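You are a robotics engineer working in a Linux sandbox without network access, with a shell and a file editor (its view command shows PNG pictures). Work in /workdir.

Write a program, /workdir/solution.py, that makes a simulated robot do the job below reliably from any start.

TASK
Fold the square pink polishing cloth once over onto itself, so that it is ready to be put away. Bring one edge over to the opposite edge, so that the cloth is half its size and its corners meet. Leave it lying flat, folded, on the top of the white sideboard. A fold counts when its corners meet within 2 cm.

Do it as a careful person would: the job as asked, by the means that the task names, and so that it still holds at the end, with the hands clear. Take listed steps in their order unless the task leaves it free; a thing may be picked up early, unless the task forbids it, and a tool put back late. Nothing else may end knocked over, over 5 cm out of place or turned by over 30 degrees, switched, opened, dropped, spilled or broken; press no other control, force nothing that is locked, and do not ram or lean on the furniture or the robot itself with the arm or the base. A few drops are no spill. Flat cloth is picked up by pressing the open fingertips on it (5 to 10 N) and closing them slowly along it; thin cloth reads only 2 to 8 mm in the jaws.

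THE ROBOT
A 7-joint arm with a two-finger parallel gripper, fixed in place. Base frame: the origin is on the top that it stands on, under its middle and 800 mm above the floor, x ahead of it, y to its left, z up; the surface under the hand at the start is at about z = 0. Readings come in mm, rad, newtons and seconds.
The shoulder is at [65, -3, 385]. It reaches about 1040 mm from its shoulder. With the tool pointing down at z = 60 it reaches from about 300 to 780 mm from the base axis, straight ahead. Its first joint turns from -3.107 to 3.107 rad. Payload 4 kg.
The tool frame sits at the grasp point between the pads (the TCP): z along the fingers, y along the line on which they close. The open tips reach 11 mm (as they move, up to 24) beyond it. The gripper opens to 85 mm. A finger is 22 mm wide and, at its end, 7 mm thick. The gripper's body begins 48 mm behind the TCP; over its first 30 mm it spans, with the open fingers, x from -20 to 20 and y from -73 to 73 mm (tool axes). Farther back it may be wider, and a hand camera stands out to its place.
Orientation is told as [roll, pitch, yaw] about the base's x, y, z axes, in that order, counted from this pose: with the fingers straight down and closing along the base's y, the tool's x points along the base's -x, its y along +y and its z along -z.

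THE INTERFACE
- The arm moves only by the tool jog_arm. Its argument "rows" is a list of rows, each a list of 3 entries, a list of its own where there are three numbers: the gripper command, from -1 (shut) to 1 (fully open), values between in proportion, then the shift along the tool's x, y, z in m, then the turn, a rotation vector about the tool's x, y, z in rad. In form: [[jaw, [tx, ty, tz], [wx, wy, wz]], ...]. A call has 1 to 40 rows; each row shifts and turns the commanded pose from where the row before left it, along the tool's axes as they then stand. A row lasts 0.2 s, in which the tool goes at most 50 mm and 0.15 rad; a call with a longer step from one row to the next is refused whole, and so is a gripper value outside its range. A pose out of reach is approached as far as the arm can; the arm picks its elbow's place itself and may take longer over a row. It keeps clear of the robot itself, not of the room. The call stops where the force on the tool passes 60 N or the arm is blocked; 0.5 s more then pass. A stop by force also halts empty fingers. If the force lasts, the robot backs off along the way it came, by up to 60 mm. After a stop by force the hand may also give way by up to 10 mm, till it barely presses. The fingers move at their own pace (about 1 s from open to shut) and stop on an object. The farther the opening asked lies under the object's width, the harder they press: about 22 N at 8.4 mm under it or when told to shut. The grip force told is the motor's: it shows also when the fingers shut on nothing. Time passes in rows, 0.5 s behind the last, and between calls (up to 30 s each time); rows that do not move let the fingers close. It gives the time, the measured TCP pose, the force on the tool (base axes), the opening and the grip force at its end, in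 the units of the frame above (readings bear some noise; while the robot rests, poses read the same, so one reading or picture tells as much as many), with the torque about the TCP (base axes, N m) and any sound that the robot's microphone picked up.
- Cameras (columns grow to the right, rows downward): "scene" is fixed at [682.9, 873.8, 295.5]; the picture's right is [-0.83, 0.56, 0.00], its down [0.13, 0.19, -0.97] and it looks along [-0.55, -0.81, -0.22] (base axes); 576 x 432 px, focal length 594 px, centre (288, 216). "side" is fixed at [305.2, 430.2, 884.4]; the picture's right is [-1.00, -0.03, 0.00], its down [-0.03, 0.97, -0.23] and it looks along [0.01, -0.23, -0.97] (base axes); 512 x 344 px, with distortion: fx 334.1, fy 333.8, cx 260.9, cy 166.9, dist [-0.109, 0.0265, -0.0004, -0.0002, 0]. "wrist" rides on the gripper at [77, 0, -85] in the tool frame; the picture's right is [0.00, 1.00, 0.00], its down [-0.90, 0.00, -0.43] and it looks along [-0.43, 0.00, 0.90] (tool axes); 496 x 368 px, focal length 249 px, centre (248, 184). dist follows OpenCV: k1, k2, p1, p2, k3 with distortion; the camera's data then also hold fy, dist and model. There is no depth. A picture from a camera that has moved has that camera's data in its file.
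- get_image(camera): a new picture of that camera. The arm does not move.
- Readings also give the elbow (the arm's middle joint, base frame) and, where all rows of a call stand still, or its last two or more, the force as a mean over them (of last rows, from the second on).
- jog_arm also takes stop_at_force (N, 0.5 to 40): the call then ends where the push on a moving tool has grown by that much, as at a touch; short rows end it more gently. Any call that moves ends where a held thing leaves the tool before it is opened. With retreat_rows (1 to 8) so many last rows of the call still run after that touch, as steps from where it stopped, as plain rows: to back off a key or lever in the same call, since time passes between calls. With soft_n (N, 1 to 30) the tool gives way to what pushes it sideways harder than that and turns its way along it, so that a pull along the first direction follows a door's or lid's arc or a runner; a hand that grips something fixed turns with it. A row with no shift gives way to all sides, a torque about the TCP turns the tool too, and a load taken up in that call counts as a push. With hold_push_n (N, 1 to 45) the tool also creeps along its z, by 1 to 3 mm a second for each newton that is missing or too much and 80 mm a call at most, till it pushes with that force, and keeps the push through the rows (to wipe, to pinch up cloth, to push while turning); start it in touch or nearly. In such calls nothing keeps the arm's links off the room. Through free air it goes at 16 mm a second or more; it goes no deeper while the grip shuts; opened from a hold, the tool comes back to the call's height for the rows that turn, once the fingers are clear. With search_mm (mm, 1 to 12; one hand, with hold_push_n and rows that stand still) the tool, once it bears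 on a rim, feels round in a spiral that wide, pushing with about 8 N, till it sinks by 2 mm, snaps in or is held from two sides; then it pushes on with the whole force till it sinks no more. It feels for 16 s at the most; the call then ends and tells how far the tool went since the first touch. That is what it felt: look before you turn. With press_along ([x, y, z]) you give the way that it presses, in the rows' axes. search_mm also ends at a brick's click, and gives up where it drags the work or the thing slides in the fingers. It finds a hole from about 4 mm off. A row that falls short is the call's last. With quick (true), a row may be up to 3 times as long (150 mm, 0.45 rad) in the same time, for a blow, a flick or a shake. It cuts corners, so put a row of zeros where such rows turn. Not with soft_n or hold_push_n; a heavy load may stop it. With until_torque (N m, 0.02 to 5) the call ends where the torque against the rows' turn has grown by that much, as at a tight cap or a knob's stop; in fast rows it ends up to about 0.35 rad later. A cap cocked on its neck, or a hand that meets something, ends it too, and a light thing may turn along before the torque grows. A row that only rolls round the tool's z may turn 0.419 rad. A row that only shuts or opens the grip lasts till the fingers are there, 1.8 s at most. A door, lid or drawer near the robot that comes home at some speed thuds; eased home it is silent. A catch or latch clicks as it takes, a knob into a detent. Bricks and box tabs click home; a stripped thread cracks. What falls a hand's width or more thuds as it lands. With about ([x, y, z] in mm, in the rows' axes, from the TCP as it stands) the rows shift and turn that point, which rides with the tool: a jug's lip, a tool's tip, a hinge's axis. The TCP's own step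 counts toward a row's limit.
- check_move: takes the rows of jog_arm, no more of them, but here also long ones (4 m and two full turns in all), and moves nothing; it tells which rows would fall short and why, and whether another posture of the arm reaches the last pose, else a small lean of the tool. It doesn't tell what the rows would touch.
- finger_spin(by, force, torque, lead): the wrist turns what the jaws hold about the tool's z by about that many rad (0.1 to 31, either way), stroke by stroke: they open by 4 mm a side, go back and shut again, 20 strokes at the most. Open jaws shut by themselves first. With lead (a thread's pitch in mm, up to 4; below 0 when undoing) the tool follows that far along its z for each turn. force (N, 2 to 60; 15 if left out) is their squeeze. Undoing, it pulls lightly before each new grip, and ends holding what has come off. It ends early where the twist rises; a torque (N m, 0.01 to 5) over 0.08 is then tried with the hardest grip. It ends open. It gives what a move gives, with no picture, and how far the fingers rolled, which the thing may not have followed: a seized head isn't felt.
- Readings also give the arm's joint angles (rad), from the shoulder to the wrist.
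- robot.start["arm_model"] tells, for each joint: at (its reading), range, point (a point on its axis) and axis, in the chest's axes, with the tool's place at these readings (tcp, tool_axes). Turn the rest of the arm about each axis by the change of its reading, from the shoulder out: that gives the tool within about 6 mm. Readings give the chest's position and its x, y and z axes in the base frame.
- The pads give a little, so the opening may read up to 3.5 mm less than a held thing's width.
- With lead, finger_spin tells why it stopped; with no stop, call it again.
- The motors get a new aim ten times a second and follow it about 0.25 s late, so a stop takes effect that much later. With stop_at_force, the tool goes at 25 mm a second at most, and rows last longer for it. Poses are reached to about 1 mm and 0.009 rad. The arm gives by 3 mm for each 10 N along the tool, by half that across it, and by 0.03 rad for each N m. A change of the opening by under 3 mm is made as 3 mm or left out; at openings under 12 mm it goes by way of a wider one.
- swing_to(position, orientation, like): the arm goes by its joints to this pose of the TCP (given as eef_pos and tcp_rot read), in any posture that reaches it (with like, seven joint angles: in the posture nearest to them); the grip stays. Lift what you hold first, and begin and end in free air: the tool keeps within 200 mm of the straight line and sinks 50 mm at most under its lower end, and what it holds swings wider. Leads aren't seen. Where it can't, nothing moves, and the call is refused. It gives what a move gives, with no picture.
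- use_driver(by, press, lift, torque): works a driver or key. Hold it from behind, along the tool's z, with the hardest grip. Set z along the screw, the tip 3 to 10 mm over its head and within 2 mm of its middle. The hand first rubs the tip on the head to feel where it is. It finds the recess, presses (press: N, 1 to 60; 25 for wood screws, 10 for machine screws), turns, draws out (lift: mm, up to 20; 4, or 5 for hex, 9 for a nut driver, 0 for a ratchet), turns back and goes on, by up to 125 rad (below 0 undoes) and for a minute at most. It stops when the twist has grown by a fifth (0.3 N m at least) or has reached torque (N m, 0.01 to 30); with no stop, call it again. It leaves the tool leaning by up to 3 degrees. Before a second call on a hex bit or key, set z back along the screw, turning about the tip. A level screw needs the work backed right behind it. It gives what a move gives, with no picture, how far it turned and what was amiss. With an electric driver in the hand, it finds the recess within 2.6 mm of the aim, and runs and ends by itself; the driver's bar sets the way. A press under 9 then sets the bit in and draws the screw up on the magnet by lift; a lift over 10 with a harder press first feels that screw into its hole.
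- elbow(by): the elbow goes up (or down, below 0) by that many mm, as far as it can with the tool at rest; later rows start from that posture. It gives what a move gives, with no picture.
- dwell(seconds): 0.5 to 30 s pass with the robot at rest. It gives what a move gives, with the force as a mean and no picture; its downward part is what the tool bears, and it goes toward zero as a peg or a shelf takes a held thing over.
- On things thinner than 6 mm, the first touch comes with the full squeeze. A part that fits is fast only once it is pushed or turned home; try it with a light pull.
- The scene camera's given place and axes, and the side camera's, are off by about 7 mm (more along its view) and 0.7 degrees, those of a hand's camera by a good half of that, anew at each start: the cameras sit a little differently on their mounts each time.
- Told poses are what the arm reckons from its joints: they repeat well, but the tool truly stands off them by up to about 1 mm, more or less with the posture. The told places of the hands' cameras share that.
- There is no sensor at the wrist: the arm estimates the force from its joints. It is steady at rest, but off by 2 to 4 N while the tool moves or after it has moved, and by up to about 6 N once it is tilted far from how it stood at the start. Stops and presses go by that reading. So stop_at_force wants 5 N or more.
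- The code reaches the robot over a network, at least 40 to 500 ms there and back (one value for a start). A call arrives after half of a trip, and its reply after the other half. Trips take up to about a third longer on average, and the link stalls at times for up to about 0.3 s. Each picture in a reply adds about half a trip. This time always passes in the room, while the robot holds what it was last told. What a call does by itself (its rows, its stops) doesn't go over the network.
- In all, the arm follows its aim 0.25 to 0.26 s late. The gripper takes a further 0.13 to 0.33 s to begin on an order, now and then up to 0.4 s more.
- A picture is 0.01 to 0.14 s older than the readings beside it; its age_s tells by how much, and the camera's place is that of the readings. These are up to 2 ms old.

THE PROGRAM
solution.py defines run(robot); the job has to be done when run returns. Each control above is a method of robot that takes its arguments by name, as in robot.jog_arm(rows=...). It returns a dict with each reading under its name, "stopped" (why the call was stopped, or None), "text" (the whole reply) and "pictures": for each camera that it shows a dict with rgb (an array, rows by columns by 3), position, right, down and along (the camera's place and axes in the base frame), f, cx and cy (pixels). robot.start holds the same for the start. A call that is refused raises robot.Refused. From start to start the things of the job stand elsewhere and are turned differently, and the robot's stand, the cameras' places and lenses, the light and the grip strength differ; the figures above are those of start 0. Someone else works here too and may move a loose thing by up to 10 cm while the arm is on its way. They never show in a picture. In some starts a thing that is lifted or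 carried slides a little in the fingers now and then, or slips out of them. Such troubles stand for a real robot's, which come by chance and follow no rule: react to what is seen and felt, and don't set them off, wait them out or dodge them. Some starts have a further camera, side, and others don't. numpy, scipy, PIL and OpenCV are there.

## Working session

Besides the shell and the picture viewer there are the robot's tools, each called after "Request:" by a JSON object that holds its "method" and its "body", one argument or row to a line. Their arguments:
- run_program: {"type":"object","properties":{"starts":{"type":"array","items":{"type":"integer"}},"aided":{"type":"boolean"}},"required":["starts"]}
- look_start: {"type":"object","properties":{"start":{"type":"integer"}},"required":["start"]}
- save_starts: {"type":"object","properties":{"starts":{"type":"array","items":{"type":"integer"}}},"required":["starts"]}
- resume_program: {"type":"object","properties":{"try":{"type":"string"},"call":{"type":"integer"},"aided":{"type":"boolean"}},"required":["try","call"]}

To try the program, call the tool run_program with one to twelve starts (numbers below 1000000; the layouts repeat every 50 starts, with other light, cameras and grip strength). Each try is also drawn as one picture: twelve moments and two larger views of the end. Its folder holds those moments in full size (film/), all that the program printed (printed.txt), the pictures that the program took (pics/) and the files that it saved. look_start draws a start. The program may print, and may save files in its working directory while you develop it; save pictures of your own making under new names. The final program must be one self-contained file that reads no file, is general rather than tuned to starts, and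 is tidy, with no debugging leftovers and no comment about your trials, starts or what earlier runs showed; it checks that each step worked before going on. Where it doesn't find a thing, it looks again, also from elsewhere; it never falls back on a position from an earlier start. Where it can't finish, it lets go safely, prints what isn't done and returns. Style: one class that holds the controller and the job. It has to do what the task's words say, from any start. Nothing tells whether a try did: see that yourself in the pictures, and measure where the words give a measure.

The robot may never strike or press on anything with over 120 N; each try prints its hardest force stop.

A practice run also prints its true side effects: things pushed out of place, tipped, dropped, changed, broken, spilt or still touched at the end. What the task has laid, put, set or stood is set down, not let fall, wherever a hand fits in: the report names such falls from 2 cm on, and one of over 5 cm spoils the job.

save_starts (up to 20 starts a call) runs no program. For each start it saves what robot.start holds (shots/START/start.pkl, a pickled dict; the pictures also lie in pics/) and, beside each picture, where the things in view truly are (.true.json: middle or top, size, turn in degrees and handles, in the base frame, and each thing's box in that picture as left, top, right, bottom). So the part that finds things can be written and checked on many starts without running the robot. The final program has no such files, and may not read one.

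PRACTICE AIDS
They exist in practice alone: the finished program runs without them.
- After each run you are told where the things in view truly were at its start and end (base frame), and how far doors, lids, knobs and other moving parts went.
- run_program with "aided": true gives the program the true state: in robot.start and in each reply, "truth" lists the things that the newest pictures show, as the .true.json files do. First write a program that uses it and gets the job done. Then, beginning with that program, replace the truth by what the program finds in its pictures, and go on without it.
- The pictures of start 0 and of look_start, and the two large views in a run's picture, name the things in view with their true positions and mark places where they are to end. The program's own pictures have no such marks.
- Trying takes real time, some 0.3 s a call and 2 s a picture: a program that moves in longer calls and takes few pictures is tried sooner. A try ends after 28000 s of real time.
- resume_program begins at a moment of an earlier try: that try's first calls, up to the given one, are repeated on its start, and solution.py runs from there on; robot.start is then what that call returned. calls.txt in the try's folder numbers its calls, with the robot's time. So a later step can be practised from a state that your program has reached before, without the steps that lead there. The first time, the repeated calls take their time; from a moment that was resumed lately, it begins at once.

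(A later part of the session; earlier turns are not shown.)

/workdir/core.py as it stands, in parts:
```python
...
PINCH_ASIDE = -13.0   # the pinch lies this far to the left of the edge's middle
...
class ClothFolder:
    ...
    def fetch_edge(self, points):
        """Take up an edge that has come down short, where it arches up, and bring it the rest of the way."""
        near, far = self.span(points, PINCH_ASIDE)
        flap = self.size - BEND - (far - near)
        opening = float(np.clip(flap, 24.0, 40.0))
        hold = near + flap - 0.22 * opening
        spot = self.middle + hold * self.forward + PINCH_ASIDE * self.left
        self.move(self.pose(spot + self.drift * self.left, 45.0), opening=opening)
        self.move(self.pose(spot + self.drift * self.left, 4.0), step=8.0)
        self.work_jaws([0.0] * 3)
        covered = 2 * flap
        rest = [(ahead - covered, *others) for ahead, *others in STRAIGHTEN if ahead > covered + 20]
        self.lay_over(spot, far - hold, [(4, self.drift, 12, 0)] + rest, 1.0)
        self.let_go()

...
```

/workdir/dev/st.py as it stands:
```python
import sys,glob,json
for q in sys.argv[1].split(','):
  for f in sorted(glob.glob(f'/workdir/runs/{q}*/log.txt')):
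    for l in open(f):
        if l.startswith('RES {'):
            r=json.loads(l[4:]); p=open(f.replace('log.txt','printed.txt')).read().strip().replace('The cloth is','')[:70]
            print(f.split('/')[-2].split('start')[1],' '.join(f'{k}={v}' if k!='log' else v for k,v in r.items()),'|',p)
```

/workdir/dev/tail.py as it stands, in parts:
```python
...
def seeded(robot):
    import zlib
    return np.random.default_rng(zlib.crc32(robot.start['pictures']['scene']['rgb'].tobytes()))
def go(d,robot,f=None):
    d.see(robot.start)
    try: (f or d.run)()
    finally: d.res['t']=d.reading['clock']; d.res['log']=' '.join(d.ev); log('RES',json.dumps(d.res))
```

Request:
{"method": "run_program", "body": {
  "starts": [202,203,302,303,352,353,452,453],
  "aided": true
}}

```text
start 202: the program ran to its end; ended at 107 s after 48 calls; force stops 0; side effects: none; picture: runs/044_start202/film.png
truly, at the start (base frame, mm): polishing cloth middle [474.0, 344.0, 1.0], its own corners [[467.0, 519.0, 1.0], [304.0, 345.0, 1.0], [479.0, 178.0, 1.0], [642.0, 352.0, 1.0]], 100% lying open; sideboard top top [441.0, 337.0, 0.0], turned -135.0 degrees; top sideboard drawer middle [394.0, 383.0, -170.0], slid to 0.0 (shut 0.0, open 308.0)
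truly, at the end (base frame, mm): polishing cloth middle [511.0, 376.0, 2.0], its own corners [[458.0, 503.0, 1.0], [462.0, 503.0, 3.0], [637.0, 340.0, 4.0], [633.0, 336.0, 1.0]], 52% lying open; sideboard top top [441.0, 337.0, 0.0], turned -135.0 degrees; top right findings cabinet drawer middle [735.0, 473.0, 248.0], slid to 0.0 (shut 0.0, open 125.0); second right findings cabinet drawer middle [735.0, 473.0, 175.0], slid to 0.0 (shut 0.0, open 125.0); third right findings cabinet drawer middle [735.0, 473.0, 102.0], slid to 0.0 (shut 0.0, open 125.0); top third findings cabinet drawer middle [804.0, 542.0, 248.0], slid to 0.0 (shut 0.0, open 125.0); second third findings cabinet drawer middle [804.0, 542.0, 175.0], slid to 0.0 (shut 0.0, open 125.0); bottom right findings cabinet drawer middle [735.0, 473.0, 29.0], slid to 0.0 (shut 0.0, open 125.0); third third findings cabinet drawer middle [804.0, 542.0, 102.0], slid to 0.0 (shut 0.0, open 125.0); bottom third findings cabinet drawer middle [804.0, 542.0, 29.0], slid to 0.0 (shut 0.0, open 125.0); top second findings cabinet drawer middle [872.0, 611.0, 248.0], slid to 0.0 (shut 0.0, open 125.0); second second findings cabinet drawer middle [872.0, 611.0, 175.0], slid to 0.0 (shut 0.0, open 125.0)
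truly, parts that move: top sideboard drawer slides from 0 (shut) to 308 (open) mm: 0 at the start, 0 to 0 on the way, 0 at the end; top right findings cabinet drawer slides from 0 (shut) to 125 (open) mm: 0 at the start, 0 to 0 on the way, 0 at the end; second right findings cabinet drawer slides from 0 (shut) to 125 (open) mm: 0 at the start, 0 to 0 on the way, 0 at the end; third right findings cabinet drawer slides from 0 (shut) to 125 (open) mm: 0 at the start, 0 to 0 on the way, 0 at the end; top third findings cabinet drawer slides from 0 (shut) to 125 (open) mm: 0 at the start, 0 to 0 on the way, 0 at the end; bottom right findings cabinet drawer slides from 0 (shut) to 125 (open) mm: 0 at the start, 0 to 0 on the way, 0 at the end; second third findings cabinet drawer slides from 0 (shut) to 125 (open) mm: 0 at the start, 0 to 0 on the way, 0 at the end; third third findings cabinet drawer slides from 0 (shut) to 125 (open) mm: 0 at the start, 0 to 0 on the way, 0 at the end
The cloth is folded and lies flat.

start 203: the program ran to its end; ended at 123 s after 63 calls; force stops 0; side effects: none; picture: runs/044_start203/film.png
truly, at the start (base frame, mm): polishing cloth middle [403.0, 344.0, 1.0], its own corners [[396.0, 519.0, 1.0], [233.0, 345.0, 1.0], [408.0, 178.0, 1.0], [571.0, 352.0, 1.0]], 100% lying open; sideboard top top [371.0, 337.0, 0.0], turned -135.0 degrees
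truly, at the end (base frame, mm): polishing cloth middle [437.0, 374.0, 2.0], its own corners [[391.0, 505.0, 1.0], [397.0, 502.0, 3.0], [559.0, 327.0, 4.0], [557.0, 329.0, 1.0]], 51% lying open; sideboard top top [371.0, 337.0, 0.0], turned -135.0 degrees; top right findings cabinet drawer middle [664.0, 473.0, 248.0], slid to 0.0 (shut 0.0, open 125.0); second right findings cabinet drawer middle [664.0, 473.0, 175.0], slid to 0.0 (shut 0.0, open 125.0); third right findings cabinet drawer middle [664.0, 473.0, 102.0], slid to 0.0 (shut 0.0, open 125.0); second third findings cabinet drawer middle [733.0, 542.0, 175.0], slid to 0.0 (shut 0.0, open 125.0); bottom right findings cabinet drawer middle [664.0, 473.0, 29.0], slid to 0.0 (shut 0.0, open 125.0); third third findings cabinet drawer middle [733.0, 542.0, 102.0], slid to 0.0 (shut 0.0, open 125.0); bottom third findings cabinet drawer middle [733.0, 542.0, 29.0], slid to 0.0 (shut 0.0, open 125.0)
truly, parts that move: top right findings cabinet drawer slides from 0 (shut) to 125 (open) mm: 0 at the start, 0 to 0 on the way, 0 at the end; second right findings cabinet drawer slides from 0 (shut) to 125 (open) mm: 0 at the start, 0 to 0 on the way, 0 at the end; third right findings cabinet drawer slides from 0 (shut) to 125 (open) mm: 0 at the start, 0 to 0 on the way, 0 at the end; bottom right findings cabinet drawer slides from 0 (shut) to 125 (open) mm: 0 at the start, 0 to 0 on the way, 0 at the end; second third findings cabinet drawer slides from 0 (shut) to 125 (open) mm: 0 at the start, 0 to 0 on the way, 0 at the end; third third findings cabinet drawer slides from 0 (shut) to 125 (open) mm: 0 at the start, 0 to 0 on the way, 0 at the end; top sideboard drawer slides from 0 (shut) to 308 (open) mm: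 0 at the start, 0 to 0 on the way, 0 at the end; bottom third findings cabinet drawer slides from 0 (shut) to 125 (open) mm: 0 at the start, 0 to 0 on the way, 0 at the end
The cloth is folded and lies flat.

start 302: the program ran to its end; ended at 102 s after 49 calls; force stops 0; side effects: none; picture: runs/044_start302/film.png
truly, at the start (base frame, mm): polishing cloth middle [474.0, 344.0, 1.0], its own corners [[467.0, 519.0, 1.0], [304.0, 345.0, 1.0], [479.0, 178.0, 1.0], [642.0, 352.0, 1.0]], 100% lying open; sideboard top top [441.0, 337.0, 0.0], turned -135.0 degrees
truly, at the end (base frame, mm): polishing cloth middle [506.0, 384.0, 2.0], its own corners [[454.0, 513.0, 1.0], [465.0, 512.0, 3.0], [629.0, 340.0, 4.0], [627.0, 344.0, 1.0]], 51% lying open; sideboard top top [441.0, 337.0, 0.0], turned -135.0 degrees; second right findings cabinet drawer middle [735.0, 474.0, 175.0], slid to 0.0 (shut 0.0, open 125.0); third right findings cabinet drawer middle [735.0, 474.0, 102.0], slid to 0.0 (shut 0.0, open 125.0); bottom right findings cabinet drawer middle [735.0, 474.0, 29.0], slid to 0.0 (shut 0.0, open 125.0); third third findings cabinet drawer middle [803.0, 542.0, 102.0], slid to 0.0 (shut 0.0, open 125.0); bottom third findings cabinet drawer middle [803.0, 542.0, 29.0], slid to 0.0 (shut 0.0, open 125.0)
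truly, parts that move: second right findings cabinet drawer slides from 0 (shut) to 125 (open) mm: 0 at the start, 0 to 0 on the way, 0 at the end; third right findings cabinet drawer slides from 0 (shut) to 125 (open) mm: 0 at the start, 0 to 0 on the way, 0 at the end; bottom right findings cabinet drawer slides from 0 (shut) to 125 (open) mm: 0 at the start, 0 to 0 on the way, 0 at the end; top sideboard drawer slides from 0 (shut) to 308 (open) mm: 0 at the start, 0 to 0 on the way, 0 at the end; middle sideboard drawer slides from 0 (shut) to 308 (open) mm: 0 at the start, 0 to 0 on the way, 0 at the end; bottom third findings cabinet drawer slides from 0 (shut) to 125 (open) mm: 0 at the start, 0 to 0 on the way, 0 at the end; third third findings cabinet drawer slides from 0 (shut) to 125 (open) mm: 0 at the start, 0 to 0 on the way, 0 at the end
The cloth is folded and lies flat.

start 303: the program ran to its end; ended at 102 s after 49 calls; force stops 0; side effects: none; picture: runs/044_start303/film.png
truly, at the start (base frame, mm): polishing cloth middle [403.0, 344.0, 1.0], its own corners [[396.0, 519.0, 1.0], [233.0, 345.0, 1.0], [408.0, 178.0, 1.0], [571.0, 352.0, 1.0]], 100% lying open; sideboard top top [371.0, 337.0, 0.0], turned -135.0 degrees
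truly, at the end (base frame, mm): polishing cloth middle [433.0, 381.0, 2.0], its own corners [[382.0, 510.0, 1.0], [395.0, 508.0, 3.0], [556.0, 333.0, 4.0], [554.0, 341.0, 1.0]], 52% lying open; sideboard top top [371.0, 337.0, 0.0], turned -135.0 degrees; second right findings cabinet drawer middle [664.0, 473.0, 175.0], slid to 0.0 (shut 0.0, open 125.0); third right findings cabinet drawer middle [664.0, 473.0, 102.0], slid to 0.0 (shut 0.0, open 125.0); bottom right findings cabinet drawer middle [664.0, 473.0, 29.0], slid to 0.0 (shut 0.0, open 125.0); third third findings cabinet drawer middle [733.0, 542.0, 102.0], slid to 0.0 (shut 0.0, open 125.0); bottom third findings cabinet drawer middle [733.0, 542.0, 29.0], slid to 0.0 (shut 0.0, open 125.0)
truly, parts that move: bottom right findings cabinet drawer slides from 0 (shut) to 125 (open) mm: 0 at the start, 0 to 0 on the way, 0 at the end; third right findings cabinet drawer slides from 0 (shut) to 125 (open) mm: 0 at the start, 0 to 0 on the way, 0 at the end; top sideboard drawer slides from 0 (shut) to 308 (open) mm: 0 at the start, 0 to 0 on the way, 0 at the end; second right findings cabinet drawer slides from 0 (shut) to 125 (open) mm: 0 at the start, 0 to 0 on the way, 0 at the end; bottom third findings cabinet drawer slides from 0 (shut) to 125 (open) mm: 0 at the start, 0 to 0 on the way, 0 at the end; third third findings cabinet drawer slides from 0 (shut) to 125 (open) mm: 0 at the start, 0 to 0 on the way, 0 at the end
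The cloth is folded and lies flat.

start 352: the program ran to its end; ended at 109 s after 51 calls; force stops 0; side effects: none; picture: runs/044_start352/film.png
truly, at the start (base frame, mm): polishing cloth middle [474.0, 344.0, 1.0], its own corners [[467.0, 519.0, 1.0], [304.0, 345.0, 1.0], [479.0, 178.0, 1.0], [642.0, 352.0, 1.0]], 100% lying open; sideboard top top [441.0, 337.0, 0.0], turned -135.0 degrees
truly, at the end (base frame, mm): polishing cloth middle [509.0, 378.0, 2.0], its own corners [[459.0, 506.0, 1.0], [463.0, 505.0, 3.0], [634.0, 337.0, 4.0], [631.0, 336.0, 1.0]], 52% lying open; sideboard top top [441.0, 337.0, 0.0], turned -135.0 degrees; top right findings cabinet drawer middle [735.0, 474.0, 248.0], slid to 0.0 (shut 0.0, open 125.0); second right findings cabinet drawer middle [735.0, 474.0, 175.0], slid to 0.0 (shut 0.0, open 125.0); third right findings cabinet drawer middle [735.0, 474.0, 102.0], slid to 0.0 (shut 0.0, open 125.0); top third findings cabinet drawer middle [803.0, 542.0, 248.0], slid to 0.0 (shut 0.0, open 125.0); second third findings cabinet drawer middle [803.0, 542.0, 175.0], slid to 0.0 (shut 0.0, open 125.0); bottom right findings cabinet drawer middle [735.0, 474.0, 29.0], slid to 0.0 (shut 0.0, open 125.0); third third findings cabinet drawer middle [803.0, 542.0, 102.0], slid to 0.0 (shut 0.0, open 125.0); bottom third findings cabinet drawer middle [803.0, 542.0, 29.0], slid to 0.0 (shut 0.0, open 125.0); second second findings cabinet drawer middle [872.0, 611.0, 175.0], slid to 0.0 (shut 0.0, open 125.0)
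truly, parts that move: top right findings cabinet drawer slides from 0 (shut) to 125 (open) mm: 0 at the start, 0 to 0 on the way, 0 at the end; second right findings cabinet drawer slides from 0 (shut) to 125 (open) mm: 0 at the start, 0 to 0 on the way, 0 at the end; third right findings cabinet drawer slides from 0 (shut) to 125 (open) mm: 0 at the start, 0 to 0 on the way, 0 at the end; top third findings cabinet drawer slides from 0 (shut) to 125 (open) mm: 0 at the start, 0 to 0 on the way, 0 at the end; bottom right findings cabinet drawer slides from 0 (shut) to 125 (open) mm: 0 at the start, 0 to 0 on the way, 0 at the end; second third findings cabinet drawer slides from 0 (shut) to 125 (open) mm: 0 at the start, 0 to 0 on the way, 0 at the end; third third findings cabinet drawer slides from 0 (shut) to 125 (open) mm: 0 at the start, 0 to 0 on the way, 0 at the end; top sideboard drawer slides from 0 (shut) to 308 (open) mm: 0 at the start, 0 to 0 on the way, 0 at the end
The cloth is folded and lies flat.

start 353: the program ran to its end; ended at 95 s after 49 calls; force stops 0; side effects: none; picture: runs/044_start353/film.png
truly, at the start (base frame, mm): polishing cloth middle [403.0, 344.0, 1.0], its own corners [[396.0, 519.0, 1.0], [233.0, 345.0, 1.0], [408.0, 178.0, 1.0], [571.0, 352.0, 1.0]], 100% lying open; sideboard top top [370.0, 337.0, 0.0], turned -135.0 degrees; second right findings cabinet drawer middle [664.0, 474.0, 175.0], slid to 0.0 (shut 0.0, open 125.0); top right findings cabinet drawer middle [664.0, 474.0, 248.0], slid to 0.0 (shut 0.0, open 125.0); third right findings cabinet drawer middle [664.0, 474.0, 102.0], slid to 0.0 (shut 0.0, open 125.0); top sideboard drawer middle [324.0, 383.0, -170.0], slid to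 0.0 (shut 0.0, open 308.0); bottom right findings cabinet drawer middle [664.0, 474.0, 29.0], slid to 0.0 (shut 0.0, open 125.0); second third findings cabinet drawer middle [733.0, 542.0, 175.0], slid to 0.0 (shut 0.0, open 125.0); top third findings cabinet drawer middle [733.0, 542.0, 248.0], slid to 0.0 (shut 0.0, open 125.0); third third findings cabinet drawer middle [733.0, 542.0, 102.0], slid to 0.0 (shut 0.0, open 125.0)
truly, at the end (base frame, mm): polishing cloth middle [437.0, 378.0, 2.0], its own corners [[392.0, 508.0, 1.0], [389.0, 505.0, 3.0], [560.0, 339.0, 4.0], [558.0, 332.0, 1.0]], 51% lying open; sideboard top top [370.0, 337.0, 0.0], turned -135.0 degrees; top right findings cabinet drawer middle [664.0, 474.0, 248.0], slid to 0.0 (shut 0.0, open 125.0); second right findings cabinet drawer middle [664.0, 474.0, 175.0], slid to 0.0 (shut 0.0, open 125.0); third right findings cabinet drawer middle [664.0, 474.0, 102.0], slid to 0.0 (shut 0.0, open 125.0); top third findings cabinet drawer middle [733.0, 542.0, 248.0], slid to 0.0 (shut 0.0, open 125.0); second third findings cabinet drawer middle [733.0, 542.0, 175.0], slid to 0.0 (shut 0.0, open 125.0); bottom right findings cabinet drawer middle [664.0, 474.0, 29.0], slid to 0.0 (shut 0.0, open 125.0); third third findings cabinet drawer middle [733.0, 542.0, 102.0], slid to 0.0 (shut 0.0, open 125.0); bottom third findings cabinet drawer middle [733.0, 542.0, 29.0], slid to 0.0 (shut 0.0, open 125.0)
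truly, parts that move: second right findings cabinet drawer slides from 0 (shut) to 125 (open) mm: 0 at the start, 0 to 0 on the way, 0 at the end; top right findings cabinet drawer slides from 0 (shut) to 125 (open) mm: 0 at the start, 0 to 0 on the way, 0 at the end; third right findings cabinet drawer slides from 0 (shut) to 125 (open) mm: 0 at the start, 0 to 0 on the way, 0 at the end; top sideboard drawer slides from 0 (shut) to 308 (open) mm: 0 at the start, 0 to 0 on the way, 0 at the end; bottom right findings cabinet drawer slides from 0 (shut) to 125 (open) mm: 0 at the start, 0 to 0 on the way, 0 at the end; second third findings cabinet drawer slides from 0 (shut) to 125 (open) mm: 0 at the start, 0 to 0 on the way, 0 at the end; top third findings cabinet drawer slides from 0 (shut) to 125 (open) mm: 0 at the start, 0 to 0 on the way, 0 at the end; third third findings cabinet drawer slides from 0 (shut) to 125 (open) mm: 0 at the start, 0 to 0 on the way, 0 at the end
The cloth is folded and lies flat.

start 452: the program ran to its end; ended at 101 s after 51 calls; force stops 0; side effects: none; picture: runs/044_start452/film.png
truly, at the start (base frame, mm): polishing cloth middle [474.0, 344.0, 1.0], its own corners [[467.0, 519.0, 1.0], [304.0, 345.0, 1.0], [479.0, 178.0, 1.0], [642.0, 352.0, 1.0]], 100% lying open; sideboard top top [441.0, 337.0, 0.0], turned -135.0 degrees
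truly, at the end (base frame, mm): polishing cloth middle [509.0, 378.0, 2.0], its own corners [[462.0, 507.0, 1.0], [462.0, 505.0, 3.0], [632.0, 338.0, 4.0], [630.0, 334.0, 1.0]], 51% lying open; sideboard top top [441.0, 337.0, 0.0], turned -135.0 degrees; top right findings cabinet drawer middle [735.0, 474.0, 248.0], slid to 0.0 (shut 0.0, open 125.0); second right findings cabinet drawer middle [735.0, 474.0, 175.0], slid to 0.0 (shut 0.0, open 125.0); third right findings cabinet drawer middle [735.0, 474.0, 102.0], slid to 0.0 (shut 0.0, open 125.0); top third findings cabinet drawer middle [803.0, 542.0, 248.0], slid to 0.0 (shut 0.0, open 125.0); second third findings cabinet drawer middle [803.0, 542.0, 175.0], slid to 0.0 (shut 0.0, open 125.0); bottom right findings cabinet drawer middle [735.0, 474.0, 29.0], slid to 0.0 (shut 0.0, open 125.0); third third findings cabinet drawer middle [803.0, 542.0, 102.0], slid to 0.0 (shut 0.0, open 125.0); bottom third findings cabinet drawer middle [803.0, 542.0, 29.0], slid to 0.0 (shut 0.0, open 125.0); second second findings cabinet drawer middle [872.0, 611.0, 175.0], slid to 0.0 (shut 0.0, open 125.0)
truly, parts that move: top right findings cabinet drawer slides from 0 (shut) to 125 (open) mm: 0 at the start, 0 to 0 on the way, 0 at the end; second right findings cabinet drawer slides from 0 (shut) to 125 (open) mm: 0 at the start, 0 to 0 on the way, 0 at the end; third right findings cabinet drawer slides from 0 (shut) to 125 (open) mm: 0 at the start, 0 to 0 on the way, 0 at the end; top third findings cabinet drawer slides from 0 (shut) to 125 (open) mm: 0 at the start, 0 to 0 on the way, 0 at the end; bottom right findings cabinet drawer slides from 0 (shut) to 125 (open) mm: 0 at the start, 0 to 0 on the way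, 0 at the end; second third findings cabinet drawer slides from 0 (shut) to 125 (open) mm: 0 at the start, 0 to 0 on the way, 0 at the end; third third findings cabinet drawer slides from 0 (shut) to 125 (open) mm: 0 at the start, 0 to 0 on the way, 0 at the end; top sideboard drawer slides from 0 (shut) to 308 (open) mm: 0 at the start, 0 to 0 on the way, 0 at the end
The cloth is folded and lies flat.

start 453: the program ran to its end; ended at 96 s after 49 calls; force stops 0; side effects: none; picture: runs/044_start453/film.png
truly, at the start (base frame, mm): polishing cloth middle [403.0, 344.0, 1.0], its own corners [[396.0, 519.0, 1.0], [233.0, 345.0, 1.0], [408.0, 178.0, 1.0], [571.0, 352.0, 1.0]], 100% lying open; sideboard top top [370.0, 337.0, 0.0], turned -135.0 degrees; second right findings cabinet drawer middle [664.0, 474.0, 175.0], slid to 0.0 (shut 0.0, open 125.0); top right findings cabinet drawer middle [664.0, 474.0, 248.0], slid to 0.0 (shut 0.0, open 125.0); third right findings cabinet drawer middle [664.0, 474.0, 102.0], slid to 0.0 (shut 0.0, open 125.0); bottom right findings cabinet drawer middle [664.0, 474.0, 29.0], slid to 0.0 (shut 0.0, open 125.0); top sideboard drawer middle [324.0, 383.0, -170.0], slid to 0.0 (shut 0.0, open 308.0); second third findings cabinet drawer middle [733.0, 542.0, 175.0], slid to 0.0 (shut 0.0, open 125.0); top third findings cabinet drawer middle [733.0, 542.0, 248.0], slid to 0.0 (shut 0.0, open 125.0); third third findings cabinet drawer middle [733.0, 542.0, 102.0], slid to 0.0 (shut 0.0, open 125.0); bottom third findings cabinet drawer middle [733.0, 542.0, 29.0], slid to 0.0 (shut 0.0, open 125.0)
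truly, at the end (base frame, mm): polishing cloth middle [437.0, 380.0, 2.0], its own corners [[395.0, 514.0, 1.0], [403.0, 509.0, 3.0], [557.0, 327.0, 4.0], [556.0, 334.0, 1.0]], 51% lying open; sideboard top top [370.0, 337.0, 0.0], turned -135.0 degrees; top right findings cabinet drawer middle [664.0, 474.0, 248.0], slid to 0.0 (shut 0.0, open 125.0); second right findings cabinet drawer middle [664.0, 474.0, 175.0], slid to 0.0 (shut 0.0, open 125.0); third right findings cabinet drawer middle [664.0, 474.0, 102.0], slid to 0.0 (shut 0.0, open 125.0); top third findings cabinet drawer middle [733.0, 542.0, 248.0], slid to 0.0 (shut 0.0, open 125.0); second third findings cabinet drawer middle [733.0, 542.0, 175.0], slid to 0.0 (shut 0.0, open 125.0); bottom right findings cabinet drawer middle [664.0, 474.0, 29.0], slid to 0.0 (shut 0.0, open 125.0); third third findings cabinet drawer middle [733.0, 542.0, 102.0], slid to 0.0 (shut 0.0, open 125.0); bottom third findings cabinet drawer middle [733.0, 542.0, 29.0], slid to 0.0 (shut 0.0, open 125.0); top second findings cabinet drawer middle [801.0, 611.0, 248.0], slid to 0.0 (shut 0.0, open 125.0); second second findings cabinet drawer middle [801.0, 611.0, 175.0], slid to 0.0 (shut 0.0, open 125.0)
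truly, parts that move: second right findings cabinet drawer slides from 0 (shut) to 125 (open) mm: 0 at the start, 0 to 0 on the way, 0 at the end; top right findings cabinet drawer slides from 0 (shut) to 125 (open) mm: 0 at the start, 0 to 0 on the way, 0 at the end; third right findings cabinet drawer slides from 0 (shut) to 125 (open) mm: 0 at the start, 0 to 0 on the way, 0 at the end; bottom right findings cabinet drawer slides from 0 (shut) to 125 (open) mm: 0 at the start, 0 to 0 on the way, 0 at the end; top sideboard drawer slides from 0 (shut) to 308 (open) mm: 0 at the start, 0 to 0 on the way, 0 at the end; second third findings cabinet drawer slides from 0 (shut) to 125 (open) mm: 0 at the start, 0 to 0 on the way, 0 at the end; top third findings cabinet drawer slides from 0 (shut) to 125 (open) mm: 0 at the start, 0 to 0 on the way, 0 at the end; third third findings cabinet drawer slides from 0 (shut) to 125 (open) mm: 0 at the start, 0 to 0 on the way, 0 at the end
The cloth is folded and lies flat.
```

```bash
cd /workdir && python3 dev/st.py 044
```

```text
202 ev=-129 t=106.2 pinch21.2/-10.7 w2.0 slip51 gap170[[-176,0],[-161,-8]]z22 fetch w1.6 gap-2[[1,-2],[1,-4]]z14 sh0.02/0.04 gap4[[6,0],[3,-3]]z10 |  folded and lies flat.
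203 ev=-141 t=123.0 pinch21.0/-12.0 w1.6 slip59 gap160[[-158,0],[-156,-7]]z15 fetch w0.0 gap163[[-163,-1],[-155,-8]]z17 fetch w0.0 gap166[[-162,2],[-155,-10]]z17 fetch w1.6 gap-3[[-3,-4],[3,-7]]z14 sh0.02/0.04 gap2[[0,-3],[2,-6]]z10 |  folded and lies flat.
302 ev=-131 t=101.8 pinch21.9/-11.0 w1.5 slip70 gap146[[-151,-2],[-149,-6]]z16 fetch w1.2 gap-2[[-5,-5],[4,-8]]z14 sh0.04/0.03 gap2[[-1,-4],[7,-8]]z11 |  folded and lies flat.
303 ev=-138 t=101.5 pinch21.8/-12.4 w1.7 slip130 gap87[[-76,8],[-90,-4]]z14 fetch w1.7 gap0[[-6,-7],[7,-10]]z14 sh0.02/0.05 gap3[[-4,-7],[8,-11]]z10 |  folded and lies flat.
352 ev=-133 t=108.7 pinch21.6/-11.4 w1.5 slip79 gap138[[-145,-2],[-140,-6]]z17 fetch w1.5 gap-3[[-2,-3],[2,-5]]z14 sh0.02/0.05 gap3[[3,-1],[2,-4]]z10 |  folded and lies flat.
353 ev=-132 t=95.3 pinch21.4/-12.5 w2.5 slip161 gap67[[-34,21],[-72,7]]z15 fetch w1.4 gap-0[[2,3],[-4,-1]]z14 sh0.03/0.04 gap3[[6,4],[-4,0]]z10 |  folded and lies flat.
452 ev=-134 t=101.0 pinch20.5/-11.3 w2.0 slip182 gap41[[-15,18],[-51,8]]z15 fetch w1.6 gap-0[[3,3],[-2,-2]]z14 sh0.03/0.05 gap2[[4,1],[-1,-1]]z10 |  folded and lies flat.
453 ev=-133 t=95.5 pinch21.2/-12.4 w1.7 slip150 gap69[[-59,6],[-74,0]]z17 fetch w1.7 gap-1[[-6,-6],[6,-10]]z15 sh0.03/0.07 gap3[[-4,-6],[3,-9]]z10 |  folded and lies flat.
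```

```bash
cd /workdir && sed -i 's/self.drift \* self.left, 4.0), step=8.0)/self.drift * self.left, 3.5), step=8.0)/' core.py && cat > dev/g3.py <<'E'
class D2(Dev):
    k=1.0
    def carry(self,spot,w): super().carry(spot,[(a,s*self.k,h,l) for a,s,h,l in w])
def run(robot):
    global PINCH_ASIDE
    d=D2(robot); m=int(seeded(robot).integers(3)); d.res['mode']=m
    if m==0: PINCH_ASIDE=4.0
    if m==1: PINCH_ASIDE=-20.0; d.k=0.0
    if m==2: PINCH_ASIDE=-9.0; d.k=3.2
    go(d,robot)
E
cat core.py dev/tail.py dev/g3.py > solution.py
```

```text
(no output)
```

Request:
{"method": "run_program", "body": {
  "starts": [202,203,206,210,253,256,302],
  "aided": true
}}

```text
start 202: the program ran to its end; ended at 90 s after 40 calls; force stops 0; side effects: none; picture: runs/045_start202/film.png
truly, at the start (base frame, mm): polishing cloth middle [474.0, 344.0, 1.0], its own corners [[467.0, 519.0, 1.0], [304.0, 345.0, 1.0], [479.0, 178.0, 1.0], [642.0, 352.0, 1.0]], 100% lying open; sideboard top top [441.0, 337.0, 0.0], turned -135.0 degrees; top sideboard drawer middle [394.0, 383.0, -170.0], slid to 0.0 (shut 0.0, open 308.0)
truly, at the end (base frame, mm): polishing cloth middle [508.0, 382.0, 2.0], its own corners [[461.0, 512.0, 1.0], [465.0, 508.0, 3.0], [630.0, 338.0, 4.0], [628.0, 337.0, 1.0]], 52% lying open; sideboard top top [441.0, 337.0, 0.0], turned -135.0 degrees; top right findings cabinet drawer middle [735.0, 473.0, 248.0], slid to 0.0 (shut 0.0, open 125.0); second right findings cabinet drawer middle [735.0, 473.0, 175.0], slid to 0.0 (shut 0.0, open 125.0); third right findings cabinet drawer middle [735.0, 473.0, 102.0], slid to 0.0 (shut 0.0, open 125.0); top third findings cabinet drawer middle [804.0, 542.0, 248.0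], slid to 0.0 (shut 0.0, open 125.0); second third findings cabinet drawer middle [804.0, 542.0, 175.0], slid to 0.0 (shut 0.0, open 125.0); bottom right findings cabinet drawer middle [735.0, 473.0, 29.0], slid to 0.0 (shut 0.0, open 125.0); third third findings cabinet drawer middle [804.0, 542.0, 102.0], slid to 0.0 (shut 0.0, open 125.0); bottom third findings cabinet drawer middle [804.0, 542.0, 29.0], slid to 0.0 (shut 0.0, open 125.0); top second findings cabinet drawer middle [872.0, 611.0, 248.0], slid to 0.0 (shut 0.0, open 125.0); second second findings cabinet drawer middle [872.0, 611.0, 175.0], slid to 0.0 (shut 0.0, open 125.0)
truly, parts that move: top sideboard drawer slides from 0 (shut) to 308 (open) mm: 0 at the start, 0 to 0 on the way, 0 at the end; top right findings cabinet drawer slides from 0 (shut) to 125 (open) mm: 0 at the start, 0 to 0 on the way, 0 at the end; second right findings cabinet drawer slides from 0 (shut) to 125 (open) mm: 0 at the start, 0 to 0 on the way, 0 at the end; third right findings cabinet drawer slides from 0 (shut) to 125 (open) mm: 0 at the start, 0 to 0 on the way, 0 at the end; top third findings cabinet drawer slides from 0 (shut) to 125 (open) mm: 0 at the start, 0 to 0 on the way, 0 at the end; bottom right findings cabinet drawer slides from 0 (shut) to 125 (open) mm: 0 at the start, 0 to 0 on the way, 0 at the end; second third findings cabinet drawer slides from 0 (shut) to 125 (open) mm: 0 at the start, 0 to 0 on the way, 0 at the end; third third findings cabinet drawer slides from 0 (shut) to 125 (open) mm: 0 at the start, 0 to 0 on the way, 0 at the end
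The cloth is folded and lies flat.

start 203: the program ran to its end; ended at 156 s after 73 calls; force stops 0; side effects: none; picture: runs/045_start203/film.png
truly, at the start (base frame, mm): polishing cloth middle [403.0, 344.0, 1.0], its own corners [[396.0, 519.0, 1.0], [233.0, 345.0, 1.0], [408.0, 178.0, 1.0], [571.0, 352.0, 1.0]], 100% lying open; sideboard top top [371.0, 337.0, 0.0], turned -135.0 degrees
truly, at the end (base frame, mm): polishing cloth middle [422.0, 396.0, 2.0], its own corners [[372.0, 525.0, 1.0], [370.0, 520.0, 2.0], [545.0, 358.0, 4.0], [545.0, 356.0, 1.0]], 51% lying open; sideboard top top [371.0, 337.0, 0.0], turned -135.0 degrees; top right findings cabinet drawer middle [664.0, 473.0, 248.0], slid to 0.0 (shut 0.0, open 125.0); second right findings cabinet drawer middle [664.0, 473.0, 175.0], slid to 0.0 (shut 0.0, open 125.0); third right findings cabinet drawer middle [664.0, 473.0, 102.0], slid to 0.0 (shut 0.0, open 125.0); second third findings cabinet drawer middle [733.0, 542.0, 175.0], slid to 0.0 (shut 0.0, open 125.0); bottom right findings cabinet drawer middle [664.0, 473.0, 29.0], slid to 0.0 (shut 0.0, open 125.0); third third findings cabinet drawer middle [733.0, 542.0, 102.0], slid to 0.0 (shut 0.0, open 125.0); bottom third findings cabinet drawer middle [733.0, 542.0, 29.0], slid to 0.0 (shut 0.0, open 125.0)
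truly, parts that move: top right findings cabinet drawer slides from 0 (shut) to 125 (open) mm: 0 at the start, 0 to 0 on the way, 0 at the end; second right findings cabinet drawer slides from 0 (shut) to 125 (open) mm: 0 at the start, 0 to 0 on the way, 0 at the end; third right findings cabinet drawer slides from 0 (shut) to 125 (open) mm: 0 at the start, 0 to 0 on the way, 0 at the end; bottom right findings cabinet drawer slides from 0 (shut) to 125 (open) mm: 0 at the start, 0 to 0 on the way, 0 at the end; second third findings cabinet drawer slides from 0 (shut) to 125 (open) mm: 0 at the start, 0 to 0 on the way, 0 at the end; third third findings cabinet drawer slides from 0 (shut) to 125 (open) mm: 0 at the start, 0 to 0 on the way, 0 at the end; top sideboard drawer slides from 0 (shut) to 308 (open) mm: 0 at the start, 0 to 0 on the way, 0 at the end; bottom third findings cabinet drawer slides from 0 (shut) to 125 (open) mm: 0 at the start, 0 to 0 on the way, 0 at the end
The cloth is folded and lies flat.

start 206: the program ran to its end; ended at 290 s after 133 calls; force stops 0; side effects: none; picture: runs/045_start206/film.png
truly, at the start (base frame, mm): polishing cloth middle [439.0, 309.0, 1.0], its own corners [[432.0, 484.0, 1.0], [268.0, 309.0, 1.0], [443.0, 142.0, 1.0], [606.0, 317.0, 1.0]], 100% lying open; sideboard top top [406.0, 301.0, 0.0], turned -135.0 degrees
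truly, at the end (base frame, mm): polishing cloth middle [516.0, 293.0, 4.0], its own corners [[485.0, 422.0, 1.0], [486.0, 420.0, 3.0], [536.0, 230.0, 2.0], [627.0, 227.0, 1.0]], 47% lying open; sideboard top top [406.0, 301.0, 0.0], turned -135.0 degrees; third right findings cabinet drawer middle [700.0, 438.0, 102.0], slid to 0.0 (shut 0.0, open 125.0); bottom right findings cabinet drawer middle [700.0, 438.0, 29.0], slid to 0.0 (shut 0.0, open 125.0); second right findings cabinet drawer middle [700.0, 438.0, 175.0], slid to 0.0 (shut 0.0, open 125.0); top right findings cabinet drawer middle [700.0, 438.0, 248.0], slid to 0.0 (shut 0.0, open 125.0); third third findings cabinet drawer middle [768.0, 507.0, 102.0], slid to 0.0 (shut 0.0, open 125.0); second third findings cabinet drawer middle [768.0, 507.0, 175.0], slid to 0.0 (shut 0.0, open 125.0); top third findings cabinet drawer middle [768.0, 507.0, 248.0], slid to 0.0 (shut 0.0, open 125.0)
truly, parts that move: top right findings cabinet drawer slides from 0 (shut) to 125 (open) mm: 0 at the start, 0 to 0 on the way, 0 at the end; second right findings cabinet drawer slides from 0 (shut) to 125 (open) mm: 0 at the start, 0 to 0 on the way, 0 at the end; third right findings cabinet drawer slides from 0 (shut) to 125 (open) mm: 0 at the start, 0 to 0 on the way, 0 at the end; top third findings cabinet drawer slides from 0 (shut) to 125 (open) mm: 0 at the start, 0 to 0 on the way, 0 at the end; bottom right findings cabinet drawer slides from 0 (shut) to 125 (open) mm: 0 at the start, 0 to 0 on the way, 0 at the end; second third findings cabinet drawer slides from 0 (shut) to 125 (open) mm: 0 at the start, 0 to 0 on the way, 0 at the end; third third findings cabinet drawer slides from 0 (shut) to 125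 (open) mm: 0 at the start, 0 to 0 on the way, 0 at the end; bottom third findings cabinet drawer slides from 0 (shut) to 125 (open) mm: 0 at the start, 0 to 0 on the way, 0 at the end
The cloth is not properly folded: the arm was blocked.

start 210: the program ran to its end; ended at 186 s after 79 calls; force stops 0; side effects: none; picture: runs/045_start210/film.png
truly, at the start (base frame, mm): polishing cloth middle [439.0, 309.0, 1.0], its own corners [[431.0, 484.0, 1.0], [268.0, 309.0, 1.0], [443.0, 143.0, 1.0], [606.0, 317.0, 1.0]], 100% lying open; sideboard top top [406.0, 301.0, 0.0], turned -135.0 degrees; top right findings cabinet drawer middle [700.0, 438.0, 248.0], slid to 0.0 (shut 0.0, open 125.0); second right findings cabinet drawer middle [700.0, 438.0, 175.0], slid to 0.0 (shut 0.0, open 125.0); third right findings cabinet drawer middle [700.0, 438.0, 102.0], slid to 0.0 (shut 0.0, open 125.0); top sideboard drawer middle [359.0, 348.0, -170.0], slid to 0.0 (shut 0.0, open 308.0)
truly, at the end (base frame, mm): polishing cloth middle [457.0, 363.0, 2.0], its own corners [[494.0, 232.0, 1.0], [495.0, 233.0, 3.0], [349.0, 418.0, 19.0], [339.0, 417.0, 1.0]], 51% lying open; sideboard top top [406.0, 301.0, 0.0], turned -135.0 degrees; top right findings cabinet drawer middle [700.0, 438.0, 248.0], slid to 0.0 (shut 0.0, open 125.0); second right findings cabinet drawer middle [700.0, 438.0, 175.0], slid to 0.0 (shut 0.0, open 125.0); third right findings cabinet drawer middle [700.0, 438.0, 102.0], slid to 0.0 (shut 0.0, open 125.0); top third findings cabinet drawer middle [768.0, 507.0, 248.0], slid to 0.0 (shut 0.0, open 125.0); second third findings cabinet drawer middle [768.0, 507.0, 175.0], slid to 0.0 (shut 0.0, open 125.0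); bottom right findings cabinet drawer middle [700.0, 438.0, 29.0], slid to 0.0 (shut 0.0, open 125.0); third third findings cabinet drawer middle [768.0, 507.0, 102.0], slid to 0.0 (shut 0.0, open 125.0); bottom third findings cabinet drawer middle [768.0, 507.0, 29.0], slid to 0.0 (shut 0.0, open 125.0)
truly, parts that move: top right findings cabinet drawer slides from 0 (shut) to 125 (open) mm: 0 at the start, 0 to 0 on the way, 0 at the end; second right findings cabinet drawer slides from 0 (shut) to 125 (open) mm: 0 at the start, 0 to 0 on the way, 0 at the end; third right findings cabinet drawer slides from 0 (shut) to 125 (open) mm: 0 at the start, 0 to 0 on the way, 0 at the end; top sideboard drawer slides from 0 (shut) to 308 (open) mm: 0 at the start, 0 to 0 on the way, 0 at the end; top third findings cabinet drawer slides from 0 (shut) to 125 (open) mm: 0 at the start, 0 to 0 on the way, 0 at the end; bottom right findings cabinet drawer slides from 0 (shut) to 125 (open) mm: 0 at the start, 0 to 0 on the way, 0 at the end; second third findings cabinet drawer slides from 0 (shut) to 125 (open) mm: 0 at the start, 0 to 0 on the way, 0 at the end; third third findings cabinet drawer slides from 0 (shut) to 125 (open) mm: 0 at the start, 0 to 0 on the way, 0 at the end
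The cloth is folded and lies flat.

start 253: the program ran to its end; ended at 211 s after 102 calls; force stops 0; side effects: none; picture: runs/045_start253/film.png
truly, at the start (base frame, mm): polishing cloth middle [403.0, 344.0, 1.0], its own corners [[396.0, 519.0, 1.0], [233.0, 345.0, 1.0], [408.0, 178.0, 1.0], [571.0, 352.0, 1.0]], 100% lying open; sideboard top top [370.0, 337.0, 0.0], turned -135.0 degrees
truly, at the end (base frame, mm): polishing cloth middle [476.0, 334.0, 3.0], its own corners [[439.0, 465.0, 1.0], [440.0, 463.0, 3.0], [507.0, 268.0, 1.0], [596.0, 285.0, 5.0]], 50% lying open; sideboard top top [370.0, 337.0, 0.0], turned -135.0 degrees; top right findings cabinet drawer middle [664.0, 474.0, 248.0], slid to 0.0 (shut 0.0, open 125.0); second right findings cabinet drawer middle [664.0, 474.0, 175.0], slid to 0.0 (shut 0.0, open 125.0); third right findings cabinet drawer middle [664.0, 474.0, 102.0], slid to 0.0 (shut 0.0, open 125.0); top third findings cabinet drawer middle [733.0, 542.0, 248.0], slid to 0.0 (shut 0.0, open 125.0); second third findings cabinet drawer middle [733.0, 542.0, 175.0], slid to 0.0 (shut 0.0, open 125.0); bottom right findings cabinet drawer middle [664.0, 474.0, 29.0], slid to 0.0 (shut 0.0, open 125.0); third third findings cabinet drawer middle [733.0, 542.0, 102.0], slid to 0.0 (shut 0.0, open 125.0); bottom third findings cabinet drawer middle [733.0, 542.0, 29.0], slid to 0.0 (shut 0.0, open 125.0); top second findings cabinet drawer middle [801.0, 611.0, 248.0], slid to 0.0 (shut 0.0, open 125.0); second second findings cabinet drawer middle [801.0, 611.0, 175.0], slid to 0.0 (shut 0.0, open 125.0)
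truly, parts that move: top right findings cabinet drawer slides from 0 (shut) to 125 (open) mm: 0 at the start, 0 to 0 on the way, 0 at the end; second right findings cabinet drawer slides from 0 (shut) to 125 (open) mm: 0 at the start, 0 to 0 on the way, 0 at the end; third right findings cabinet drawer slides from 0 (shut) to 125 (open) mm: 0 at the start, 0 to 0 on the way, 0 at the end; top third findings cabinet drawer slides from 0 (shut) to 125 (open) mm: 0 at the start, 0 to 0 on the way, 0 at the end; bottom right findings cabinet drawer slides from 0 (shut) to 125 (open) mm: 0 at the start, 0 to 0 on the way, 0 at the end; second third findings cabinet drawer slides from 0 (shut) to 125 (open) mm: 0 at the start, 0 to 0 on the way, 0 at the end; third third findings cabinet drawer slides from 0 (shut) to 125 (open) mm: 0 at the start, 0 to 0 on the way, 0 at the end; top sideboard drawer slides from 0 (shut) to 308 (open) mm: 0 at the start, 0 to 0 on the way, 0 at the end
The cloth is not properly folded: the cloth could not be seen whole.

start 256: the program ran to its end; ended at 54 s after 28 calls; force stops 0; side effects: none; picture: runs/045_start256/film.png
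truly, at the start (base frame, mm): polishing cloth middle [439.0, 309.0, 1.0], its own corners [[431.0, 484.0, 1.0], [268.0, 309.0, 1.0], [443.0, 143.0, 1.0], [606.0, 317.0, 1.0]], 100% lying open; sideboard top top [406.0, 301.0, 0.0], turned -135.0 degrees
truly, at the end (base frame, mm): polishing cloth middle [474.0, 343.0, 4.0], its own corners [[423.0, 473.0, 1.0], [411.0, 452.0, 2.0], [598.0, 308.0, 4.0], [598.0, 306.0, 1.0]], 49% lying open; sideboard top top [406.0, 301.0, 0.0], turned -135.0 degrees; top right findings cabinet drawer middle [700.0, 438.0, 248.0], slid to 0.0 (shut 0.0, open 125.0); second right findings cabinet drawer middle [700.0, 438.0, 175.0], slid to 0.0 (shut 0.0, open 125.0); third right findings cabinet drawer middle [700.0, 438.0, 102.0], slid to 0.0 (shut 0.0, open 125.0); top third findings cabinet drawer middle [768.0, 507.0, 248.0], slid to 0.0 (shut 0.0, open 125.0); second third findings cabinet drawer middle [768.0, 507.0, 175.0], slid to 0.0 (shut 0.0, open 125.0); bottom right findings cabinet drawer middle [700.0, 438.0, 29.0], slid to 0.0 (shut 0.0, open 125.0); third third findings cabinet drawer middle [768.0, 507.0, 102.0], slid to 0.0 (shut 0.0, open 125.0); bottom third findings cabinet drawer middle [768.0, 507.0, 29.0], slid to 0.0 (shut 0.0, open 125.0); top second findings cabinet drawer middle [837.0, 575.0, 248.0], slid to 0.0 (shut 0.0, open 125.0)
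truly, parts that move: top right findings cabinet drawer slides from 0 (shut) to 125 (open) mm: 0 at the start, 0 to 0 on the way, 0 at the end; second right findings cabinet drawer slides from 0 (shut) to 125 (open) mm: 0 at the start, 0 to 0 on the way, 0 at the end; third right findings cabinet drawer slides from 0 (shut) to 125 (open) mm: 0 at the start, 0 to 0 on the way, 0 at the end; top third findings cabinet drawer slides from 0 (shut) to 125 (open) mm: 0 at the start, 0 to 0 on the way, 0 at the end; bottom right findings cabinet drawer slides from 0 (shut) to 125 (open) mm: 0 at the start, 0 to 0 on the way, 0 at the end; second third findings cabinet drawer slides from 0 (shut) to 125 (open) mm: 0 at the start, 0 to 0 on the way, 0 at the end; top second findings cabinet drawer slides from 0 (shut) to 125 (open) mm: 0 at the start, 0 to 0 on the way, 0 at the end; bottom third findings cabinet drawer slides from 0 (shut) to 125 (open) mm: 0 at the start, 0 to 0 on the way, 0 at the end
The cloth is not properly folded: the cloth could not be seen whole.

start 302: the program ran to its end; ended at 161 s after 73 calls; force stops 0; side effects: none; picture: runs/045_start302/film.png
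truly, at the start (base frame, mm): polishing cloth middle [474.0, 344.0, 1.0], its own corners [[467.0, 519.0, 1.0], [304.0, 345.0, 1.0], [479.0, 178.0, 1.0], [642.0, 352.0, 1.0]], 100% lying open; sideboard top top [441.0, 337.0, 0.0], turned -135.0 degrees
truly, at the end (base frame, mm): polishing cloth middle [496.0, 399.0, 2.0], its own corners [[448.0, 529.0, 1.0], [448.0, 524.0, 3.0], [619.0, 358.0, 4.0], [619.0, 357.0, 1.0]], 51% lying open; sideboard top top [441.0, 337.0, 0.0], turned -135.0 degrees; top right findings cabinet drawer middle [735.0, 474.0, 248.0], slid to 0.0 (shut 0.0, open 125.0); second right findings cabinet drawer middle [735.0, 474.0, 175.0], slid to 0.0 (shut 0.0, open 125.0); third right findings cabinet drawer middle [735.0, 474.0, 102.0], slid to 0.0 (shut 0.0, open 125.0); bottom right findings cabinet drawer middle [735.0, 474.0, 29.0], slid to 0.0 (shut 0.0, open 125.0); third third findings cabinet drawer middle [803.0, 542.0, 102.0], slid to 0.0 (shut 0.0, open 125.0); bottom third findings cabinet drawer middle [803.0, 542.0, 29.0], slid to 0.0 (shut 0.0, open 125.0)
truly, parts that move: second right findings cabinet drawer slides from 0 (shut) to 125 (open) mm: 0 at the start, 0 to 0 on the way, 0 at the end; third right findings cabinet drawer slides from 0 (shut) to 125 (open) mm: 0 at the start, 0 to 0 on the way, 0 at the end; bottom right findings cabinet drawer slides from 0 (shut) to 125 (open) mm: 0 at the start, 0 to 0 on the way, 0 at the end; top sideboard drawer slides from 0 (shut) to 308 (open) mm: 0 at the start, 0 to 0 on the way, 0 at the end; middle sideboard drawer slides from 0 (shut) to 308 (open) mm: 0 at the start, 0 to 0 on the way, 0 at the end; bottom third findings cabinet drawer slides from 0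 (shut) to 125 (open) mm: 0 at the start, 0 to 0 on the way, 0 at the end; third third findings cabinet drawer slides from 0 (shut) to 125 (open) mm: 0 at the start, 0 to 0 on the way, 0 at the end; top right findings cabinet drawer slides from 0 (shut) to 125 (open) mm: 0 at the start, 0 to 0 on the way, 0 at the end
The cloth is folded and lies flat.
```

```bash
cd /workdir && python3 dev/st.py 045
```

```text
202 mode=0 ev=-132 t=90.0 pinch22.5/5.5 w2.0 gap-3[[1,0],[-2,-6]]z18 sh0.06/0.04 gap2[[2,-1],[0,-6]]z10 |  folded and lies flat.
203 mode=1 ev=-142 t=156.1 pinch20.9/-19.1 w1.6 gap-0[[2,3],[-37,-9]]z29 sh0.20/0.05 edge210.0 slide205/0.0 slide186/0.0 sh0.05/0.05 gap4[[1,1],[-5,-2]]z10 |  folded and lies flat.
206 mode=2 ev=-233 t=290.1 pinch21.6/-8.3 w1.9 gap-2[[-82,44],[4,-6]]z21 sh0.06/0.22 edgeNone edge188.0 slide183/0.0 slide157/0.0 sh0.04/0.23 edge198.0 slide1/-1.6 slide1/-1.6 slide193/0.0 slide174/0.0 sh0.03/0.23 edge184.0 slide1/1.6 slide1/1.6 slide180/0.0 |  not properly folded: the arm was blocked.
210 mode=2 ev=-170 t=185.0 pinch21.0/-8.5 w2.0 gap-5[[-81,45],[0,-4]]z21 sh0.03/0.22 edge208.0 slide0/-1.6 slide1/-1.6 slide204/0.0 slide184/0.0 sh0.03/0.06 gap2[[-8,6],[-1,0]]z19 |  folded and lies flat.
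253 mode=2 ev=-139 t=210.6 pinch21.9/-8.5 w2.1 gap-2[[-80,46],[4,-6]]z21 sh0.06/0.23 edgeNone edge188.0 slide184/0.0 slide156/0.0 sh0.04/0.26 edgeNone edge160.0 slide155/0.0 slide127/0.0 |  not properly folded: the cloth could not be seen whole.
256 mode=1 ev=-115 t=53.5 pinch21.5/-18.4 w1.7 |  not properly folded: the cloth could not be seen whole.
302 mode=1 ev=-130 t=160.5 pinch21.0/-17.7 w2.1 gap-1[[2,2],[-25,-6]]z27 sh0.21/0.03 edge204.0 slide199/0.0 slide179/0.0 sh0.04/0.03 gap4[[1,1],[-4,-4]]z11 |  folded and lies flat.
```

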